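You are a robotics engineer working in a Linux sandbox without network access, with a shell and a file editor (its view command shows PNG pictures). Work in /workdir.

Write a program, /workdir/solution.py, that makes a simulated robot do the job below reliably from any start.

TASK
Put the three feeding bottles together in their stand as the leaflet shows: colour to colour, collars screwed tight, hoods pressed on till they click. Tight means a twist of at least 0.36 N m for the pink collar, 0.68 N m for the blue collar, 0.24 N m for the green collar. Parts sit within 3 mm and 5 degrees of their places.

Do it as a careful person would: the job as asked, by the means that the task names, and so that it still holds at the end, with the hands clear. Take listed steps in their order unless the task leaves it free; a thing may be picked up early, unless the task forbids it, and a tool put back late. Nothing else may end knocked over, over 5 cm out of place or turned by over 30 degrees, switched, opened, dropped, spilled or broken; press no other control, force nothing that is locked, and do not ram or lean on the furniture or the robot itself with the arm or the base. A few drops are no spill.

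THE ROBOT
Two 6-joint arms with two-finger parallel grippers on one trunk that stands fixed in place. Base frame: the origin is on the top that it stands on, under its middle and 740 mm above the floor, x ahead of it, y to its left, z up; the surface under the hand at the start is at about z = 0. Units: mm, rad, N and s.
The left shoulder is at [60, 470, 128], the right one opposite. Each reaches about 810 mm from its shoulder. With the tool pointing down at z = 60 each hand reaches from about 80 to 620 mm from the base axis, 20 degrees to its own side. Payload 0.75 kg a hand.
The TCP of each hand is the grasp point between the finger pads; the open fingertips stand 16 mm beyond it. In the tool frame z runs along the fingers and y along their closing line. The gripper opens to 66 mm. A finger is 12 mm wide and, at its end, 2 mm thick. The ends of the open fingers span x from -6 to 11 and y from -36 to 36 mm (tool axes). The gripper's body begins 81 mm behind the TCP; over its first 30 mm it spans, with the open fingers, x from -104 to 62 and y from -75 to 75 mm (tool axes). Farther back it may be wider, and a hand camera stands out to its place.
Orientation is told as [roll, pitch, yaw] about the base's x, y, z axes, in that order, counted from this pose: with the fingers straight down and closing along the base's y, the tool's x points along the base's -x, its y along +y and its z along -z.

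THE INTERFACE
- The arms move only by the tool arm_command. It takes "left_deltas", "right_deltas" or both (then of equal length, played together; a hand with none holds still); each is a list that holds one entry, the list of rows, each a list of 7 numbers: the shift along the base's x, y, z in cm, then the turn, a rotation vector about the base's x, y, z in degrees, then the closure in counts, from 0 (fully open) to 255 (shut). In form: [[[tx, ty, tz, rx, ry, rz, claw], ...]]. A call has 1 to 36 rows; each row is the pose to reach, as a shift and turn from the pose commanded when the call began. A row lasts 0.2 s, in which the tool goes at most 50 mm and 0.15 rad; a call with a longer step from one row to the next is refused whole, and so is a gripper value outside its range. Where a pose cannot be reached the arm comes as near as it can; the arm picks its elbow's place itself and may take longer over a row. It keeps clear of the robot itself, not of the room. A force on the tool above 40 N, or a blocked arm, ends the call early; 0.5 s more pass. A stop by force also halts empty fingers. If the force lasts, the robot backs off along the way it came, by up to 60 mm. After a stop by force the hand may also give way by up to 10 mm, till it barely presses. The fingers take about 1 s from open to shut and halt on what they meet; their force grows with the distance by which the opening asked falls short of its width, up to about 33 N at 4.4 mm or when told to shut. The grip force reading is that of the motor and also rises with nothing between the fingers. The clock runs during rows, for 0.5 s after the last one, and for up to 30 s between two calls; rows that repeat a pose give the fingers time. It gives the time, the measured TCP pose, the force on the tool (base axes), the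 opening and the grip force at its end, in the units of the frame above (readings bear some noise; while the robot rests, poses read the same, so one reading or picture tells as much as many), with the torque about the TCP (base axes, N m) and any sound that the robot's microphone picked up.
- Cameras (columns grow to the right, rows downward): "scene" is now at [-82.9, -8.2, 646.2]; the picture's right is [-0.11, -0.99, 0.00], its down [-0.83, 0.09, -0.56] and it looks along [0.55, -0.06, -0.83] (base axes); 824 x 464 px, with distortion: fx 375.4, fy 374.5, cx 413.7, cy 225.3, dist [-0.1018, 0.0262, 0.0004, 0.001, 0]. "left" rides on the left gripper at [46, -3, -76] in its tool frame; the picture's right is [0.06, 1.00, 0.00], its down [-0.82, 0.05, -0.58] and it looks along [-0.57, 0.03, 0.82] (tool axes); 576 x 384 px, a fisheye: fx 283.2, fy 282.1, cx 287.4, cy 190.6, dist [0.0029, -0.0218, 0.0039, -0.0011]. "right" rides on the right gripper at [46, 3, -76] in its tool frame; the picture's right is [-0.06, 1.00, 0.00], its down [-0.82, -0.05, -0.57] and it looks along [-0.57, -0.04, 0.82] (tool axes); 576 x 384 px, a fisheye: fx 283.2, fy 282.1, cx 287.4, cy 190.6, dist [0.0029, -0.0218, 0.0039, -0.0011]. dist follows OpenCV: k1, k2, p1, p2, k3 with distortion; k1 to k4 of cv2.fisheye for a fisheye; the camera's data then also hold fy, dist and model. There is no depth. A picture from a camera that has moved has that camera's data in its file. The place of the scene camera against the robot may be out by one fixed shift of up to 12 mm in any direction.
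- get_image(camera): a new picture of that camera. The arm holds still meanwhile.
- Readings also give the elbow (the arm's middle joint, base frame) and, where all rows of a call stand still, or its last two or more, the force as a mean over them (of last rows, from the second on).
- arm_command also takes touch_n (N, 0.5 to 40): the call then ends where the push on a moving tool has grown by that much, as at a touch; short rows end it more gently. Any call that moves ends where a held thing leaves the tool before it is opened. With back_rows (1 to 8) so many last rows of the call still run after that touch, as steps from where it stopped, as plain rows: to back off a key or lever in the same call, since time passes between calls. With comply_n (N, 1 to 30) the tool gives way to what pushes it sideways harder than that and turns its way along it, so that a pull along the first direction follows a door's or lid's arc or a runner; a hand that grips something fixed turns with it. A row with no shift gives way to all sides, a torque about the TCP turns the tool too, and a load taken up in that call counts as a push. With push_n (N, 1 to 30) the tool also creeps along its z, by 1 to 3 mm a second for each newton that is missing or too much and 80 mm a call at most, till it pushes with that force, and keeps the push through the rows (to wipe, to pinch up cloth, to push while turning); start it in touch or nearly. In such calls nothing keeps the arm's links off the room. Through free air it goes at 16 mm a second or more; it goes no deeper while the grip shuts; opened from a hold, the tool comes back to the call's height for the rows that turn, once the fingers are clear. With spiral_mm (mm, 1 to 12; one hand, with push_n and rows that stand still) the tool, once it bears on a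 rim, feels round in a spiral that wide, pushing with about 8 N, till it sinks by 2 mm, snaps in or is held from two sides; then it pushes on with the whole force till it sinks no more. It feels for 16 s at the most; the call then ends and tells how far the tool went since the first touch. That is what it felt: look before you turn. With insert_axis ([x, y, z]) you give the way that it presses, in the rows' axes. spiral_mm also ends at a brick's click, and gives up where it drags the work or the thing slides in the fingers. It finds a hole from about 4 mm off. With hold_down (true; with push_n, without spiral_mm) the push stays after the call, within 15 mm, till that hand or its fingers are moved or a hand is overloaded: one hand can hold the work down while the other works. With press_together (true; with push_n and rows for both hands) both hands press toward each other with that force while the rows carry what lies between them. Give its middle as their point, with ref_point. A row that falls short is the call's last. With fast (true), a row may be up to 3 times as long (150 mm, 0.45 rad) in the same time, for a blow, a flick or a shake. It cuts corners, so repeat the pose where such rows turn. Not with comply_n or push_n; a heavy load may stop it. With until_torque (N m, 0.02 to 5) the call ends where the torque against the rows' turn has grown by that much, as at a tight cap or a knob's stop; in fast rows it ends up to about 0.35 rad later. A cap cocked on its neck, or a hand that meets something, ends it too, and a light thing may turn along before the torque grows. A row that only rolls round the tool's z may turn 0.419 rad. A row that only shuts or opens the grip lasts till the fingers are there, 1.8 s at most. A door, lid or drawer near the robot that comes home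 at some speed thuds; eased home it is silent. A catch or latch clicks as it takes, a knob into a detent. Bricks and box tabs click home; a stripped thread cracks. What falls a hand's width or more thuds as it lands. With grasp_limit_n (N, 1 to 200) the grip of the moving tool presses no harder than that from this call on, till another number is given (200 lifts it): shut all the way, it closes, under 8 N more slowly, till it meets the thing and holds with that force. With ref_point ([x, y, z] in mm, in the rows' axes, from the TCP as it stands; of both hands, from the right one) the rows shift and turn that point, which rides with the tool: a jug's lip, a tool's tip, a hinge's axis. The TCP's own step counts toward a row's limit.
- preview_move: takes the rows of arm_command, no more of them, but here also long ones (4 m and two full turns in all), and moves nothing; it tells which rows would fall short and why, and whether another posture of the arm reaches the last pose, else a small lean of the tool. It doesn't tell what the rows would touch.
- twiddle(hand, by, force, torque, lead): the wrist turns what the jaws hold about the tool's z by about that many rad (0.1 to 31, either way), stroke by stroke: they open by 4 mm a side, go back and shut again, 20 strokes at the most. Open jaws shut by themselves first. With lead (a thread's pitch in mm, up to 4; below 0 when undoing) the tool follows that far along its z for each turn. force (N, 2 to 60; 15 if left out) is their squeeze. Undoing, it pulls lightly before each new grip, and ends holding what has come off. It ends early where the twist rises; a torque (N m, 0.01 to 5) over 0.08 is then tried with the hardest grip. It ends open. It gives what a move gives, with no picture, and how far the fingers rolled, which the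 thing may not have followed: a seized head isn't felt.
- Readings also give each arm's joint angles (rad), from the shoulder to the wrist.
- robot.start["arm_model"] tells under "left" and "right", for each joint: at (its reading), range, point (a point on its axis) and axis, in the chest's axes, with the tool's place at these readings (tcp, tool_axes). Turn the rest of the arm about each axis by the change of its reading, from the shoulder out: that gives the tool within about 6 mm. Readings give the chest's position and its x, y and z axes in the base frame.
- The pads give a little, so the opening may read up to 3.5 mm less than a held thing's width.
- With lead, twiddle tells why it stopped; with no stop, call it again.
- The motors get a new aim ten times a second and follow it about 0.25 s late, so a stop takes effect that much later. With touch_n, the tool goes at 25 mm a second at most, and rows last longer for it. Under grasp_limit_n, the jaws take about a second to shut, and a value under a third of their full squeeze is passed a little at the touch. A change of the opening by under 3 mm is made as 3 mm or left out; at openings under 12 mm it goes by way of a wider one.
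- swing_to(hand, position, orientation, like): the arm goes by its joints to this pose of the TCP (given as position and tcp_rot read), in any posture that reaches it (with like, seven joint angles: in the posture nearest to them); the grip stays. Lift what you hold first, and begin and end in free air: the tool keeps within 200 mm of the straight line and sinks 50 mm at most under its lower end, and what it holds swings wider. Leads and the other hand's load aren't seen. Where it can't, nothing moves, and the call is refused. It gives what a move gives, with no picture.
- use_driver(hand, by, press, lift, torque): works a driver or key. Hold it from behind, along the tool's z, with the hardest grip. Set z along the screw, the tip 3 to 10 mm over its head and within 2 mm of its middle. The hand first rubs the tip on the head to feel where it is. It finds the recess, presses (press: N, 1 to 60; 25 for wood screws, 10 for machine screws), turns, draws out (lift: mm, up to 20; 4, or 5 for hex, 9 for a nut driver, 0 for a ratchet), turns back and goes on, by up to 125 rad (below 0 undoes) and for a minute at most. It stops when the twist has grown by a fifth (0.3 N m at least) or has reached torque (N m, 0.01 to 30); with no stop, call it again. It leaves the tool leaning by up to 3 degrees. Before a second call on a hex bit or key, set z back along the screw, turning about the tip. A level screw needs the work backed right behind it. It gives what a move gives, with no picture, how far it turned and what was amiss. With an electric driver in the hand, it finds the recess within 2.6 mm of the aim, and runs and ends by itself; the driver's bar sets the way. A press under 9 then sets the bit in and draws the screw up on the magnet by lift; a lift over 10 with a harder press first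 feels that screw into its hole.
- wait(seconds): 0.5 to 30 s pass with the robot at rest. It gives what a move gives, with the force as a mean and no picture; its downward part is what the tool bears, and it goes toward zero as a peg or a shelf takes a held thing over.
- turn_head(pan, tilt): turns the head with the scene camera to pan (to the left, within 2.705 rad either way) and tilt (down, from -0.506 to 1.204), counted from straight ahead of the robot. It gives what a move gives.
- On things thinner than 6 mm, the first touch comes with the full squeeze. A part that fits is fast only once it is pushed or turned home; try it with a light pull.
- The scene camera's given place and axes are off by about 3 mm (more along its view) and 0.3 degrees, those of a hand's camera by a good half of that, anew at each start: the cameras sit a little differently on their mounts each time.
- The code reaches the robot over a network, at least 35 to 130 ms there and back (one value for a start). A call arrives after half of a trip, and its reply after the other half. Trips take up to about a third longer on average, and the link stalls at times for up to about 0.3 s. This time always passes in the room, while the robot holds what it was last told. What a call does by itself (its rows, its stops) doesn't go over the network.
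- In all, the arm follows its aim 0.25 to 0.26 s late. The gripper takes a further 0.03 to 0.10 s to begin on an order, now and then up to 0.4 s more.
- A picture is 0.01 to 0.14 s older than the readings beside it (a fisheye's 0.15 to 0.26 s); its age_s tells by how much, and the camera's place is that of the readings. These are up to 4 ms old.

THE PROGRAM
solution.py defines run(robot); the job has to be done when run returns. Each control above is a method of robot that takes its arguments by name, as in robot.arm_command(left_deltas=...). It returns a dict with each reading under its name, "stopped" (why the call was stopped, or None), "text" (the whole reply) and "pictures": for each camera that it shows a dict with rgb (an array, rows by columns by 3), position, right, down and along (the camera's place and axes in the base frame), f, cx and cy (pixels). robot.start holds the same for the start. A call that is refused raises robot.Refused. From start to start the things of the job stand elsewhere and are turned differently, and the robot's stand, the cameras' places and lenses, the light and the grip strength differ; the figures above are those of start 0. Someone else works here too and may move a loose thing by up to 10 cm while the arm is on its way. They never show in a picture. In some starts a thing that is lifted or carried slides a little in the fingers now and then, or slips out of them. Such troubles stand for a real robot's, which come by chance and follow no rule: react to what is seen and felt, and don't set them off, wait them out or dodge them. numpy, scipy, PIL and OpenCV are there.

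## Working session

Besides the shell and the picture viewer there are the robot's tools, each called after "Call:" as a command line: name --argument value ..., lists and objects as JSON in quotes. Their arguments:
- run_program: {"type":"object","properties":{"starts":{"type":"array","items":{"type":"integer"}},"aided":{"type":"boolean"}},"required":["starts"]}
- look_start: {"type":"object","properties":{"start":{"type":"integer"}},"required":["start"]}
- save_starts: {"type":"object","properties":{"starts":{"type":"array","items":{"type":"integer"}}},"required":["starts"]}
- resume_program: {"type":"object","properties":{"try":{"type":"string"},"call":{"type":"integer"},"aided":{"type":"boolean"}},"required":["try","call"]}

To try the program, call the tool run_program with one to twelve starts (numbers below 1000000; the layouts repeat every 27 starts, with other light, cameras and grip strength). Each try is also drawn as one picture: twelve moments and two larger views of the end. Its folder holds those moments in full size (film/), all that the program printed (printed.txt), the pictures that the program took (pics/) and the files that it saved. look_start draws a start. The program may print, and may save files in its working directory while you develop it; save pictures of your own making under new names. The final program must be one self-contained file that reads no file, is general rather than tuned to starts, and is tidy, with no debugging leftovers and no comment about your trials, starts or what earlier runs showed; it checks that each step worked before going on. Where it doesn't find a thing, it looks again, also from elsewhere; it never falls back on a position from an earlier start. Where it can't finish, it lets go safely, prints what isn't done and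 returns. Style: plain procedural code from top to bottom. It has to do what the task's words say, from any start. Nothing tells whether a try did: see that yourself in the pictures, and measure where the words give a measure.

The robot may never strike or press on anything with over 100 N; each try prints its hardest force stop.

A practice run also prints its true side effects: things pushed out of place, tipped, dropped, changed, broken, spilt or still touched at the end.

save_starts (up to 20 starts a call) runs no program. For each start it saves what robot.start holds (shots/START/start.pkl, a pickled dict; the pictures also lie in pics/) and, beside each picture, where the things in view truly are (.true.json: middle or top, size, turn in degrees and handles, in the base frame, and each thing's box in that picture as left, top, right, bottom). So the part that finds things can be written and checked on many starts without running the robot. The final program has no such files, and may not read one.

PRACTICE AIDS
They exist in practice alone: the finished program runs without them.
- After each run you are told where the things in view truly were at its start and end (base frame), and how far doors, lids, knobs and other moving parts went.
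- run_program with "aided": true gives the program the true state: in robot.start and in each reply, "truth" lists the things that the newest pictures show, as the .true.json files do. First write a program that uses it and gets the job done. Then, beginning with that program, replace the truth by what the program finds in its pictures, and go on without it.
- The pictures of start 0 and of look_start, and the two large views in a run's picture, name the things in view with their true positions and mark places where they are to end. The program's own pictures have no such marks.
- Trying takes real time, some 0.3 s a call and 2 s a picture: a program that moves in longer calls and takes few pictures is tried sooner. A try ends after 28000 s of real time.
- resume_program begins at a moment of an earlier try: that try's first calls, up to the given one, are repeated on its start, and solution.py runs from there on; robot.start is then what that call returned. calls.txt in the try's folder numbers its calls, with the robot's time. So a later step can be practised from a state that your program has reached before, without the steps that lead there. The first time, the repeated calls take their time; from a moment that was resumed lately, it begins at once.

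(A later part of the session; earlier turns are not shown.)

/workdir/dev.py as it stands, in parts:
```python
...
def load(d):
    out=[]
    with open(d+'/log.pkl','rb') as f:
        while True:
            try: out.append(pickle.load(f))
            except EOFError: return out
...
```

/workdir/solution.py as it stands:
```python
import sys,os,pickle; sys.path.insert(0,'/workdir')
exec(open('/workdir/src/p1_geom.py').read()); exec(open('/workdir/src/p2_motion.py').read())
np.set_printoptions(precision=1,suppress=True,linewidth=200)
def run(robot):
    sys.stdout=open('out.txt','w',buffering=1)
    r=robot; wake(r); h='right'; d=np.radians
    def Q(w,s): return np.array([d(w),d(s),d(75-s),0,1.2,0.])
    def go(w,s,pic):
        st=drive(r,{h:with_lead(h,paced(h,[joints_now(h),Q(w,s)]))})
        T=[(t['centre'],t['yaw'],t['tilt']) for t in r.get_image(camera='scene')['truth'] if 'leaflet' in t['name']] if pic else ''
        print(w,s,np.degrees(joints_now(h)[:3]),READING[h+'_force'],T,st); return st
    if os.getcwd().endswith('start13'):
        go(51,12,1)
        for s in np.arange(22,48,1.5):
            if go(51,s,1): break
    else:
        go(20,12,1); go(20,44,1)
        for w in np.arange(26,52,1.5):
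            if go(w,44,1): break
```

```bash
cd /workdir; cat src/p7_job.py; cat dev.py lib.py smoke.py
```

```text
# ---------------------------------------------------------------- the job

NOT_FOUND = []      # what was still missing after the last look around


def look_around(robot):
    """Looks for what is missing, with the head and then from place after place with the hands."""
    for hand in HANDS:
        park(robot, hand)
    views = [take_view(robot, camera) for camera in ("scene",) + HANDS]
    search(views, fallen=True)
    for i, hand in product((4, 7, 2, 5, 1, 0, 3, 6), HANDS):
        pose = mirrored(hand, SURVEY[i])
        if missing() and travel_gaps(hand, inverse(ARM[hand], *pose)) > 15:
            travel(robot, hand, *pose)
            views = views[:1] + views[-2:] + [take_view(robot, hand)]
            search(views[::-1], fallen=True)
    NOT_FOUND[:] = missing()


def recover(robot):
    """Frees the hands after a setback: what is still held is set down, and the arms go back."""
    for hand in sorted(HANDS, key=lambda h: -pose_now(h)[0][2]):
        held = [thing for thing, _, _ in HELD[hand]]
        if held and opening_now(hand) < 0.4 * WIDTH[held[0]["kind"]]:
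            HELD[hand] = []
            forget(*held)
            READING.update(robot.wait(seconds=2))
        elif held:
            try:
                track_held(hand)
                part = held[0]
                places = [part["from"]] + free_places(part, rings(), [UP], [hand]) if len(held) == 1 else []
                place = next((p for p in places if placing_pose(hand, p) and is_vacant(p)), None)
                if place:
                    put_down(robot, hand, place)
            except Setback as setback:
                print("Setback:", setback)
        if HELD[hand]:
            tcp, axes = pose_now(hand)
            track_held(hand)
            drop = min(t["foot"][2] + lowest_point(t["kind"], t["axis"]) for t in held) - MAT_TOP
            drive(robot, {hand: with_lead(hand, paced(hand, line_to(hand, tcp - drop * UP, axes), 8))}, touch_n=5)
            forget(*held)
        if CLAW[hand] > 0 or travel_gaps(hand, joints_now(hand)) < 5:
            let_go(robot, hand, min(opening_now(hand) + 20, 66))


def persist(robot, step, *arguments):
    """Carries out a step, trying again after setbacks."""
    for _ in range(7):
        try:
            if missing() != NOT_FOUND:
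                look_around(robot)
            if len(rings()) == 3:
                step(robot, *arguments)
            return
        except (Setback, robot.Refused) as setback:
            print("Setback:", setback)
            recover(robot)


def move_aside(robot, part, stand):
    """Moves a part, or else a neighbour that hems it in, to a place where it can wait; whether it could."""
    nearest = sorted(loose_parts(), key=lambda t: np.linalg.norm(middle_of(t) - middle_of(part)))
    neighbours = [t for t in nearest[1:3] if np.linalg.norm(middle_of(t) - middle_of(part)) < 140]
    for thing, lying in [(part, False)] + [(t, False) for t in neighbours] + [(part, True)]:
        place = waiting_place(thing, stand, lying) if thing.get("moves", 0) < 3 else None
        if place:
            thing["moves"] = thing.get("moves", 0) + 1
            transfer(robot, thing, place)
            return True
    return False


def set_up_stand(robot):
    """Puts the empty stand where both hands can work on all three bottles, and clears its surroundings."""
    if any(thing["ring"] for thing in THINGS):
        return
    goal = None if fit_for_work(rings(), 0.6) else best_stand_place()
    if goal:
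        for part in loose_parts():
            if in_the_way(part, goal):
                move_aside(robot, part, goal)
        if any(off_stand(hull_points(part), goal).min() < 55 for part in loose_parts()):
            raise Setback("the stand's new place isn't clear")
        carry_stand(robot, goal)
        if not fit_for_work(rings(), 0.6):
            raise Setback("the stand doesn't stand well")
    for part in loose_parts():
        if in_the_way(part, rings()):
            move_aside(robot, part, rings())


def seat_part(robot, kind, colour):
    """Puts the part of a kind into its seat over the ring of a colour, if it is that part's turn there."""
    stack = stack_of(colour)
    if len(stack) != PARTS.index(kind) or (kind == "hood" and not stack[2].get("tight")):
        return
    for _ in range(4):
        goal = seat_of(kind, ring_of(colour))
        parts = [t for t in loose_parts() if (t["kind"], t["colour"]) == (kind, goal["colour"])]
        if not parts:
            return
        merits = [best_link(part, goal, THINGS)[0] for part in parts]
        part = parts[np.argmax(merits)]
        if max(merits) > 0:
            SOUNDS.clear()
            transfer(robot, part, goal)
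            part["clicked"] = kind == "hood" and heard_click()
            return
        if not move_aside(robot, part, rings()):
            return


def tighten(robot, colour):
    """Screws a collar tight, after moving aside any part that would be in the hands' way."""
    stack, ring = stack_of(colour), ring_of(colour)
    if len(stack) != 3 or stack[2].get("tight"):
        return
    plan, unhindered = screw_plan(ring, THINGS), screw_plan(ring, without(THINGS, loose_parts()))
    if unhindered and (not plan or plan["hold_merit"] < 0.5 * unhindered["hold_merit"]):
        wrist = ring["foot"] - 120 * unhindered["hold_axes"][:, 2]
        if move_aside(robot, min(loose_parts(), key=lambda t: np.linalg.norm(middle_of(t) - wrist)), rings()):
            plan = screw_plan(ring, THINGS)
    if not plan:
        raise Setback(f"no room to screw the {colour} collar")
    screw_collar(robot, ring, plan)


def click_hood(robot, colour):
    stack = stack_of(colour)
    if len(stack) == 4 and not stack[3].get("clicked") and stack[3].get("presses", 0) < 3:
        press_hood(robot, stack[3])


def left_to_do():
    undone = []
    for colour in COLOURS:
        stack = stack_of(colour)
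        undone += [f"the {kind} of the {colour} bottle isn't in place" for kind in PARTS[len(stack):]]
        undone += [f"the {name_of(t)} isn't {state}" for t in stack
                   for kind, state in (("collar", "tight"), ("hood", "clicked")) if t["kind"] == kind and not t.get(state)]
    return undone


def run(robot):
    survey(robot)
    persist(robot, set_up_stand)
    for _ in range(2):
        for kind, _, colour in product(PARTS[:3], range(2), COLOURS):
            persist(robot, seat_part, kind, colour)
        for colour in COLOURS:
            persist(robot, tighten, colour)
        for _, colour in product(range(2), COLOURS):
            persist(robot, seat_part, "hood", colour)
            persist(robot, click_hood, colour)
        if left_to_do() and missing():
            NOT_FOUND.clear()
    for hand in HANDS:
        persist(robot, park, hand)
    for undone in left_to_do():
        print("Not done:", undone)
import numpy as np, pickle, atexit
from kin import *
np.set_printoptions(precision=3,suppress=True,linewidth=200)
class Rec:
    def __init__(s, robot):
        s.r=robot; s.start=robot.start; s.Refused=robot.Refused; s.n=0; s.f=open('log.pkl','wb'); s.last=robot.start; s.tag=''
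        pickle.dump(('start',{},robot.start,''),s.f)
    def __getattr__(s,name):
        def f(**k):
            s.n+=1
            r=getattr(s.r,name)(**k)
            pickle.dump((name,k,r,s.tag),s.f); s.f.flush()
            if 'left_position' in r: s.last=r
            return r
        return f
def load(d):
    out=[]
    with open(d+'/log.pkl','rb') as f:
        while True:
            try: out.append(pickle.load(f))
            except EOFError: return out
CMD={}; CLAW={'left':0,'right':0}
def init(robot):
    r=Rec(robot)
    for h in SIDE: CMD[h]=pose(r.start,h)
    return r
def rows_to(hand, path, claw):
    p0,R0=CMD[hand]
    return [[float(v) for v in list((p-p0)/10)+list(Rot.from_matrix(R@R0.T).as_rotvec(degrees=True))]+[claw] for p,R in path]
def send(r,hand,path,claw=None,**k):
    if claw is not None: CLAW[hand]=claw
    fine=[]; p0,R0=CMD[hand]
    for p,R in path:
        rv=Rot.from_matrix(R@R0.T).as_rotvec(); n=int(max(np.linalg.norm(p-p0)/45,np.linalg.norm(rv)/0.14))+1
        fine+=[(p0+(p-p0)*i/n,Rot.from_rotvec(rv*i/n).as_matrix()@R0) for i in range(1,n+1)]; p0,R0=p,R
    path=fine
    for i in range(0,len(path),36):
        part=path[i:i+36]
        rd=r.arm_command(**{hand+'_deltas':[rows_to(hand,part,CLAW[hand])]},**k)
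        CMD[hand]=part[-1]
        extra=[l for l in rd['text'].split('\n') if not l.startswith(('left_','right_','chest','head','clock')) and 'joints allow' not in l]
        if extra or rd['stopped']: print('   !',r.n,rd['stopped'],extra)
        if rd['stopped']:
            CMD[hand]=pose(rd,hand); break
    return rd
def line(r,hand,p,R=None,step=25,hold=0,**k):
    p0,R0=CMD[hand]; p=np.array(p,float)
    if R is None: R=R0
    rv=Rot.from_matrix(R@R0.T).as_rotvec()
    n=int(max(np.linalg.norm(p-p0)/step,np.linalg.norm(rv)/0.13))+1
    path=[(p0+(p-p0)*i/n,Rot.from_rotvec(rv*i/n).as_matrix()@R0) for i in range(1,n+1)]
    return send(r,hand,path+[path[-1]]*hold,**k)
def jmove(r,hand,p,R,hold=0,**k):
    q0=ik(hand,*CMD[hand]); q1=ik(hand,np.array(p,float),R)
    if q1 is None: print('unreachable',hand,p); return None
    n=2
    while True:
        path=[fk(hand,q0+(q1-q0)*i/n)[:2] for i in range(n+1)]
        if all(np.linalg.norm(a[0]-b[0])<35 and Rot.from_matrix(a[1]@b[1].T).magnitude()<0.14 for a,b in zip(path,path[1:])): break
        n+=1
    return send(r,hand,path[1:]+[path[-1]]*hold,**k)
def azim(hand,p):
    d=np.array(p)-shoulder(hand); return np.arctan2(d[1],d[0])
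def mintilt(hand,p,spin=0):
    for t in np.radians(np.arange(0,95,2)):
        q=ik(hand,np.array(p,float),tool(azim(hand,p),t,spin))
        if q is not None and q[2]>0.45 and q[4]<2.0: return t
def report(r,hand,tag=''):
    p,R=pose(r.last,hand)
    print(r.n,tag,hand,'p',p,'err',p-CMD[hand][0],'roterr',Rot.from_matrix(R@CMD[hand][1].T).as_rotvec(degrees=True).round(1),'F',r.last[hand+'_force'],'T',r.last[hand+'_ft_torque'],'w',r.last[hand+'_width'],r.last[hand+'_grip_force'])
def snap(r,cam,tag=''):
    r.tag=tag; x=r.get_image(camera=cam); r.tag=''; return x
import glob,sys,time,json,pickle,os
sys.path.insert(0,'/workdir')
def fresh(upto='9'):
    G={}
    for f in sorted(glob.glob('/workdir/src/p[0-9]*.py')):
        if os.path.basename(f)[1]<=upto: exec(compile(open(f).read(),f,'exec'),G)
    class M: pass
    m=M(); m.__dict__=G; return m
import numpy as np,cv2
from dev import load
from show import sheet,label
def start_truth(s):
    seen={}
    for c in ['scene','left','right']:
        for t in json.load(open(f'/workdir/shots/{s%27}/pics/000_{c}.true.json'))['things']: seen.setdefault((t['name'],tuple(t.get('centre',[0]))),t)
    return list(seen.values())
class One:
    def __init__(s,r): s.r=r
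    def get_image(s,camera): return s.r
def log_views(m,L,lo=0,hi=10**9):
    V=[]; st=L[0][2]; m.READING.update(st)
    if not m.MOUNT:
      for h in m.HANDS:
        p,R=m.read_pose(h); cp,cR=m.told_pose(st['pictures'][h]); m.MOUNT[h]=((cp-p)@R,R.T@cR)
    for i,(n,k,r,t) in enumerate(L):
        if 'left_position' in r: m.READING.update(r)
        if n=='get_image' and lo<=i<=hi: v=m.take_view(One(r),k['camera']); v['i']=i; v['truth']=r.get('truth'); v['tag']=t; V.append(v)
    return V
def draw(m,v,things=None,scale=1):
    im=cv2.resize(v['rgb'],None,fx=scale,fy=scale,interpolation=cv2.INTER_CUBIC)
    for th in (things if things is not None else m.THINGS):
        l=m.seen_outline(v,th)
        for x,c in zip(l['pixels'],l['coloured']): cv2.circle(im,tuple(np.round(((x+.5)*scale-.5)*16).astype(int)),8,(255,255,0) if c else (255,0,0),-1,cv2.LINE_AA,4)
    return im
def truth_points(T):
    out=[]
    for t in T:
        if 'size' not in t: continue
        n=t['name']; c=np.array(t['centre'],float)
        if n=='bottle stand':
            d=np.array([np.cos(np.radians(t['yaw'])),np.sin(np.radians(t['yaw'])),0])
            out+=[(col+' ring',c+85*k*d+[0,0,5],0) for k,col in((-1,'pink'),(0,'blue'),(1,'green'))]
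        elif n.split()[-1] in('teat','collar','hood','bottle'): out.append((n.replace('feeding ',''),c,t['tilt']))
    return out
def compare(m,T,things=None):
    rows=[]
    for n,c,tilt in truth_points(T):
        cand=[t for t in (things or m.THINGS) if m.name_of(t)==n]
        if not cand: rows.append((n,None,None)); continue
        t=min(cand,key=lambda t:np.linalg.norm(m.middle_of(t)-c)); rows.append((n,m.middle_of(t)-c,m.lean_of(t['axis'])-tilt))
    return rows
def restore(s,upto='9',hi=41):
    m=fresh(upto); E,T,R,G,M=pickle.load(open(f'/tmp/cal{s}.pkl','rb')); m.correct_cameras(E,[]); m.THINGS[:]=T; m.ROOM.update(R); m.GAINS.update(G); m.MOUNT.update(M); return m
def crop(m,v,th,size=200,reach=2):
    c=m.project(v,m.middle_of(th)); r=v['focal'][0]*(22+m.HEIGHT[th['kind']]*0.5)/np.linalg.norm(m.middle_of(th)-v['place'])*1.25; k=size/2/r
    A=np.array([[k,0,size/2-k*c[0]],[0,k,size/2-k*c[1]]]); im=cv2.warpAffine(v['rgb'],A,(size,size),flags=cv2.INTER_CUBIC)
    l=m.seen_outline(v,th)
    if len(l['pixels']):
        off,cl=m.find_edges(v,th,l,reach); ok=(cl>0)&(np.abs(off)<0.7+0.7*l['scale'])
        for x,o,q in zip(l['pixels'],ok,cl): cv2.circle(im,tuple(np.round((A@[*x,1])*16).astype(int)),14,(255,255,0) if o else (255,0,0) if q>0 else (0,255,255),-1,cv2.LINE_AA,4)
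    return label(im,'%s%d %.2f'%(v['camera'][0],v['i'],m.support([th],[v])[0]))
def aligned(R,T):
    P=np.array([c for (n,c,_),r in zip(truth_points(T),R) if r[1] is not None]); E=np.array([r[1] for r in R if r[1] is not None]); ok=np.linalg.norm(E-np.median(E,0),axis=1)<10
    w=np.sum(((P-P[ok].mean(0))[:,0]*(E-E[ok].mean(0))[:,1]-(P-P[ok].mean(0))[:,1]*(E-E[ok].mean(0))[:,0])[ok])/np.sum((P-P[ok].mean(0))[ok,:2]**2)
    f=lambda c:E[ok].mean(0)*[1,1,0]+np.cross([0,0,w],c-P[ok].mean(0))
    return f,np.degrees(w)
def true_things(m,T):
    out=[]
    for t in T:
        if 'size' not in t: continue
        n=t['name'].replace('feeding ',''); c=np.array(t['centre'],float)
        if n=='bottle stand':
            d=np.array([np.cos(np.radians(t['yaw'])),np.sin(np.radians(t['yaw'])),0])
            out+=[dict(kind='ring',colour=col,foot=np.append((c+85*k*d)[:2],c[2]-6),axis=np.array([0,0,1.]),ring=None) for k,col in((-1,'pink'),(0,'blue'),(1,'green'))]
        elif n.split()[-1] in('teat','collar','hood','bottle'):
            col,kind=n.split(); a=np.radians(t['tilt'])
            if t['tilt']>60: y=np.radians(t['yaw']); h=np.array([np.cos(y),np.sin(y),0])
            else:
                mt=[u for u in T if u['name']=='bottle mat'][0]; A=m.about(2,np.radians(mt['yaw']-90)); l=(c-mt['centre'])@A; k=int(np.argmax(np.abs(l[:2])-[150,350])); h=A[:,k]*np.sign(l[k])
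            ax=h*np.sin(a)+[0,0,np.cos(a)]
            out.append(dict(kind=kind,colour=col,foot=c-ax*m.HEIGHT[kind]/2,axis=ax,ring=None))
    return out
def true_room(m,T):
    g=lambda n:[t for t in T if n in t['name']]; R={}
    mt=g('bottle mat')[0]; R['mat']=(np.array(mt['centre'][:2]+[0.]),m.about(2,np.radians(mt['yaw']-90)),np.array([150.,350,8]))
    lf=g('leaflet')[0]; c=np.array(lf['centre'][:2]+[0.]); A=m.about(2,np.radians(lf['yaw']-90))
    R['leaflet']=(c+A@[18.5,0,133],A@m.about(1,np.radians(-30)),np.array([4,212,155])); R['easel']=(c+A@[-40,0,110],A,np.array([56,212,110]))
    R['cloth']=[[*s['centre'][:2],h/2,0,0,1,r,h/2] for s in g('shirt') for r,h in ((105,30),(85,75),(62,112))]
    return R
import sys,os,pickle,numpy as np,importlib.util
from scipy.spatial.transform import Rotation
G={}; exec(open('/workdir/src/p1_geom.py').read(),G)
class Fake:
    class Refused(Exception): pass
    def __init__(s):
        s.start=pickle.load(open('/workdir/shots/12/start.pkl','rb')); s.t=0
        s.P={h:(np.array(s.start[h+'_position'],float),G['FINGERS_DOWN']) for h in G['HANDS']}
    def rd(s):
        r=dict(s.start); r['stopped']=None; r['heard']=None; r['clock']=s.t; r['truth']=[]
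        for h,(p,R) in s.P.items():
            q=G['inverse'](G['AS_READ'][h],p,R); r[h+'_position']=list(p); r[h+'_tcp_rot']=list(Rotation.from_matrix(R@G['FINGERS_DOWN']).as_euler('xyz')); r[h+'_joint angles']=list(np.insert(q,2,0))
        return r
    def swing_to(s,hand,position,orientation): s.P[hand]=(np.array(position),G['FINGERS_DOWN']); return s.rd()
    def turn_head(s,**k): return s.rd()
    def get_image(s,camera): return s.rd()
    def arm_command(s,**k):
        for h in G['HANDS']:
            if h+'_deltas' in k:
                a=np.array(k[h+'_deltas'][0]); assert len(a)<=36; p,R=s.P[h]; s.P[h]=(p+10*a[-1,:3],Rotation.from_rotvec(a[-1,3:6],degrees=True).as_matrix()@R)
        s.t+=0.2*len(a)+0.6; return s.rd()
os.makedirs('/tmp/x_start13',exist_ok=True); os.chdir('/tmp/x_start13')
sp=importlib.util.spec_from_file_location('sol','/workdir/solution.py'); m=importlib.util.module_from_spec(sp); sp.loader.exec_module(m)
f=Fake(); m.run(f); sys.stdout=sys.__stdout__; print(open('out.txt').read()[-1500:],f.t)
```

```bash
cd /workdir; ls runs | tail -20; ls runs/018_start*/ | head -12; d=$(ls -d runs/018_start* | head -1); ls $d/pics | head -30; head -12 $d/calls.txt | cut -c1-200; python3 - <<'E'
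import glob,numpy as np,cv2
from dev import load
d=sorted(glob.glob('runs/018_start*'))[0]
L=load(d)
k=0
for i,(n,a,r,t) in enumerate(L[:12]):
    print(i,n,list(r.get('pictures',{})),[x for x in r if not x.startswith(('left_','right_'))])
    if n=='get_image':
        p=r['pictures'][a['camera']]; print({x:(v if x!='rgb' else v.shape) for x,v in p.items()})
print(L[3][2]['text'])
E
df -h /workdir | tail -1; cat show.py
```

```text
017_start2
017_start23
017_start26
017_start4
017_start5
017_start9
018_start0
018_start12
018_start13
018_start14
018_start15
018_start19
018_start2
018_start23
018_start26
018_start4
018_start5
018_start9
019_start13
019_start40
runs/018_start0/:
calls.txt
film
film.png
log.pkl
out.txt
pics
printed.txt
solution.py

runs/018_start12/:
calls.txt
000_left.json
000_left.png
000_right.json
000_right.png
000_scene.json
000_scene.png
006_scene.json
006_scene.png
007_left.json
007_left.png
008_right.json
008_right.png
010_scene.json
010_scene.png
011_left.json
011_left.png
012_right.json
012_right.png
014_left.json
014_left.png
015_right.json
015_right.png
018_left.json
018_left.png
019_right.json
019_right.png
021_left.json
021_left.png
022_right.json
022_right.png
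1 0.8 s swing_to
2 1.6 s swing_to
3 2.8 s turn_head
4 5.8 s arm_command
5 5.9 s get_image
6 6.0 s get_image
7 6.1 s get_image
8 8.7 s arm_command
9 8.8 s get_image
10 8.9 s get_image
11 9.0 s get_image
12 12.0 s arm_command
0 start ['scene', 'right', 'left'] ['stopped', 'text', 'clock', 'chest position', 'chest axes', 'head pan, tilt', 'truth', 'pictures', 'arm_model']
1 swing_to [] ['stopped', 'text', 'clock', 'chest position', 'chest axes', 'head pan, tilt', 'truth', 'pictures']
2 swing_to [] ['stopped', 'text', 'clock', 'chest position', 'chest axes', 'head pan, tilt', 'truth', 'pictures']
3 turn_head [] ['stopped', 'text', 'clock', 'chest position', 'chest axes', 'head pan, tilt', 'truth', 'pictures']
4 arm_command [] ['stopped', 'text', 'clock', "left joints allow a turn about the tool's z of", "right joints allow a turn about the tool's z of", 'chest position', 'chest axes', 'head pan, tilt', 'truth', 'pictures']
5 note [] []
6 get_image ['scene'] ['stopped', 'text', 'taken', 'truth', 'pictures']
{'position': array([-77.1,   0.1, 652.6]), 'right': array([ 0.001, -1.   ,  0.   ]), 'down': array([-0.784, -0.001, -0.621]), 'along': array([ 0.621,  0.001, -0.784]), 'f': 375.4, 'cx': 413.7, 'cy': 225.3, 'fy': 374.5, 'dist': array([-0.102,  0.026,  0.   ,  0.001,  0.   ]), 'model': 'radial', 'age_s': 0.033, 'rgb': (464, 824, 3)}
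7 get_image ['left'] ['stopped', 'text', 'taken', 'truth', 'pictures']
{'position': array([252.4, 467.3, 315. ]), 'right': array([-0.06 ,  0.998,  0.006]), 'down': array([0.861, 0.049, 0.506]), 'along': array([ 0.505,  0.036, -0.863]), 'f': 283.2, 'cx': 287.4, 'cy': 190.6, 'fy': 282.1, 'dist': array([ 0.003, -0.022,  0.004, -0.001]), 'model': 'fisheye', 'age_s': 0.206, 'rgb': (384, 576, 3)}
8 get_image ['right'] ['stopped', 'text', 'taken', 'truth', 'pictures']
{'position': array([ 250.2, -468.8,  317.7]), 'right': array([ 0.061,  0.998, -0.004]), 'down': array([ 0.859, -0.05 ,  0.51 ]), 'along': array([ 0.509, -0.035, -0.86 ]), 'f': 283.2, 'cx': 287.4, 'cy': 190.6, 'fy': 282.1, 'dist': array([ 0.003, -0.022,  0.004, -0.001]), 'model': 'fisheye', 'age_s': 0.204, 'rgb': (384, 576, 3)}
9 arm_command [] ['stopped', 'text', 'clock', "left joints allow a turn about the tool's z of", "right joints allow a turn about the tool's z of", 'chest position', 'chest axes', 'head pan, tilt', 'truth', 'pictures']
10 note [] []
11 get_image ['scene'] ['stopped', 'text', 'taken', 'truth', 'pictures']
{'position': array([-77.1,   0.1, 652.6]), 'right': array([ 0.001, -1.   ,  0.   ]), 'down': array([-0.784, -0.001, -0.621]), 'along': array([ 0.621,  0.001, -0.784]), 'f': 375.4, 'cx': 413.7, 'cy': 225.3, 'fy': 374.5, 'dist': array([-0.102,  0.026,  0.   ,  0.001,  0.   ]), 'model': 'radial', 'age_s': 0.042, 'rgb': (464, 824, 3)}
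clock: 2.8
left_position: [315.2, 160.3, 247.3]
left_tcp_rot: [0.018, 0.014, -0.003]
left_force: [-1.0, 1.6, -1.5]
left_ft_torque: [-0.04, -0.05, -0.02]
left_width: 65.9
left_grip_force: 0.0
left_joint angles: [0.881, 0.164, 0.0, 1.299, 0.0, 1.702, 0.878]
left_elbow: [127.9, 387.0, 413.7]
right_position: [317.7, -153.4, 272.0]
right_tcp_rot: [-0.021, 0.018, 0.002]
right_force: [-2.7, -3.3, -3.5]
right_ft_torque: [0.08, 0.0, 0.08]
right_width: 65.9
right_grip_force: 0.1
right_joint angles: [0.888, 0.208, 0.0, 1.154, 0.0, 1.808, 0.885]
right_elbow: [135.9, -377.0, 408.8]
chest position: [0.1, -0.2, 128.0]
chest axes: [[1.0, 0.0, 0.0], [0.0, 1.0, 0.0], [0.0, 0.0, 1.0]]
head pan, tilt: [0.002, 0.901]
/dev/vda        252G  2.5G   79G   4% /
import sys,cv2,numpy as np
from dev import load
def sheet(ims,cols,name='v/a.png',scale=1.0):
    h=max(i.shape[0] for i in ims); w=max(i.shape[1] for i in ims)
    ims=[np.pad(i,((0,h-i.shape[0]),(0,w-i.shape[1]),(0,0))) for i in ims]
    while len(ims)%cols: ims.append(ims[0]*0)
    im=np.vstack([np.hstack(ims[i:i+cols]) for i in range(0,len(ims),cols)])
    if scale!=1: im=cv2.resize(im,None,fx=scale,fy=scale,interpolation=cv2.INTER_AREA if scale<1 else cv2.INTER_CUBIC)
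    cv2.imwrite(name,im[:,:,::-1])
def pics(d,tag=None,cam=None):
    out=[]
    for i,(n,k,r,t) in enumerate(load(d)):
        if n=='get_image' and (tag is None or t.startswith(tag)) and (cam is None or k['camera']==cam):
            out.append((i,k['camera'],r['pictures'][k['camera']],r,t))
    return out
def label(im,s):
    im=np.ascontiguousarray(im).copy(); cv2.putText(im,s,(4,16),0,0.5,(255,255,0),1,cv2.LINE_AA); return im
```

```bash
cd /workdir; python3 - <<'E'
import glob,numpy as np,cv2
from dev import load
d='runs/018_start0'
L=load(d)
for i in (6,7,8):
    n,a,r,t=L[i]; p=r['pictures'][a['camera']]['rgb']; print(r['taken'],r['text'])
    im=cv2.imread(f'{d}/pics/{i:03d}_{a["camera"]}.png')[:,:,::-1]; print(np.abs(im.astype(int)-p).max())
print([ (t['name'],t.get('centre'),t.get('size'),t.get('yaw'),t.get('tilt')) for t in L[6][2]['truth']])
print(L[6][2]['truth'][0])
import os
print(os.listdir(d+'/pics')[:80].__len__(), [ (i,n) for i,(n,a,r,t) in enumerate(L) if n=='get_image'][:10])
E
cat runs/018_start0/printed.txt | head; cat exp.py | head -40
```

```text
 taken
0
 taken
0
 taken
0
[('bottle stand', [467.0, -20.0, 24.0], [260.0, 90.0, 32.0], 90.0, 0), ('pink feeding bottle', [398.0, 300.0, 71.0], [54.0, 54.0, 125.0], 147.0, 0), ('latex teat', [522.0, -268.0, 31.0], [41.0, 41.0, 46.0], 8.0, 0), ('blue feeding bottle', [378.0, -466.0, 27.0], [54.0, 54.0, 125.0], 174.0, 90), ('latex teat', [666.0, -169.0, 27.0], [41.0, 41.0, 46.0], -10.0, 23), ('green feeding bottle', [442.0, -228.0, 71.0], [54.0, 54.0, 125.0], -77.0, 0), ('latex teat', [665.0, -15.0, 27.0], [41.0, 41.0, 46.0], 117.0, 27), ('pink collar', [461.0, 182.0, 20.0], [56.0, 56.0, 23.0], -168.0, 0), ('pink hood', [613.0, -355.0, 32.0], [54.0, 54.0, 48.0], 48.0, 0), ('blue collar', [629.0, 285.0,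 20.0], [56.0, 56.0, 23.0], 0.0, 0), ('blue hood', [492.0, 346.0, 29.0], [54.0, 54.0, 48.0], 138.0, 12), ('green collar', [359.0, -78.0, 20.0], [56.0, 56.0, 23.0], 104.0, 0), ('green hood', [373.0, 184.0, 32.0], [54.0, 54.0, 48.0], 49.0, 0), ('orange t-shirt', [313.0, 508.0, 32.0], None, None, None)]
{'name': 'bottle stand', 'centre': [467.0, -20.0, 24.0], 'size': [260.0, 90.0, 32.0], 'yaw': 90.0, 'tilt': 0, 'foot_top_z': [8.0, 40.0]}
46 [(6, 'get_image'), (7, 'get_image'), (8, 'get_image'), (11, 'get_image'), (12, 'get_image'), (13, 'get_image'), (16, 'get_image'), (17, 'get_image'), (20, 'get_image'), (21, 'get_image')]
from dev import *
d=np.radians; Z=np.array([0,0,1.])
CAL={}; DIR={h:np.zeros(6) for h in SIDE}
KQ=np.array([43,265,227,10.5,37,10.4])
def setup(robot,s):
    r=init(robot); C=pickle.load(open('/workdir/calib.pkl','rb'))
    for h in SIDE: CAL[h]=C[s,h][0]
    return r
def tfk(h,q):
    X=CAL[h]; p,R,_,_=fk(h,q+d(X[0])); B=Rot.from_rotvec(X[2,3:],degrees=True).as_matrix()
    return B@(p-shoulder(h))+shoulder(h)+X[2,:3],B@R
def tik(h,p,R):
    X=CAL[h]; B=Rot.from_rotvec(X[2,3:],degrees=True).as_matrix()
    q=ik(h,B.T@(p-shoulder(h)-X[2,:3])+shoulder(h),B.T@R)
    return None if q is None else q-d(X[0])
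def qnow(r,h): return ik(h,*pose(r.last,h))
def now(r,h): return tfk(h,qnow(r,h))
def lead(h,q,s):
    p,R,e,w=fk(h,q); reach=np.linalg.norm(((w+p)/2-shoulder(h))[:2])
    b=-(reach-100)/520*0.022
    return np.array([0,b,-0.012,0,-0.002,0])+s*np.array([.0045,-0.65*b,.006,.004,.004,.005])
def follow(r,h,poses,hold=1,force=None,**k):
    q0=qnow(r,h); path=[]; s=DIR[h]
    for p,R in poses:
        q=tik(h,p,R); dq=q-q0; s=np.where(np.abs(dq)>0.0007,np.sign(dq),s); q0=q
        ex=0 if force is None else jac(h,q).T@force/KQ
        path.append(fk(h,q+lead(h,q,s)+ex)[:2])
    DIR[h]=s
    return send(r,h,path+[path[-1]]*hold,**k)
def straight(r,h,p,R=None,step=20,**k):
    p0,R0=now(r,h); p=np.array(p,float); R=R0 if R is None else R
    rv=Rot.from_matrix(R@R0.T).as_rotvec(); n=int(max(np.linalg.norm(p-p0)/step,np.linalg.norm(rv)/0.1))+1
    return follow(r,h,[(p0+(p-p0)*i/n,Rot.from_rotvec(rv*i/n).as_matrix()@R0) for i in range(1,n+1)],**k)
def swing(r,h,p,R,**k):
    q0=qnow(r,h); q1=tik(h,np.array(p,float),R); n=int(max(np.linalg.norm(p-now(r,h)[0])/22,np.abs(q1-q0).sum()/0.11))+1
    return follow(r,h,[tfk(h,q0+(q1-q0)*i/n) for i in range(1,n+1)],**k)
def settle(r,h,p,R,tol=0.7,n=6):
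    qd=tik(h,np.array(p,float),R); log=[]
    for i in range(n+1):
        q=qnow(r,h); e=p-now(r,h)[0]; log.append(round(float(np.linalg.norm(e)),1))
```

View /workdir/runs/018_start0/pics/006_scene.png

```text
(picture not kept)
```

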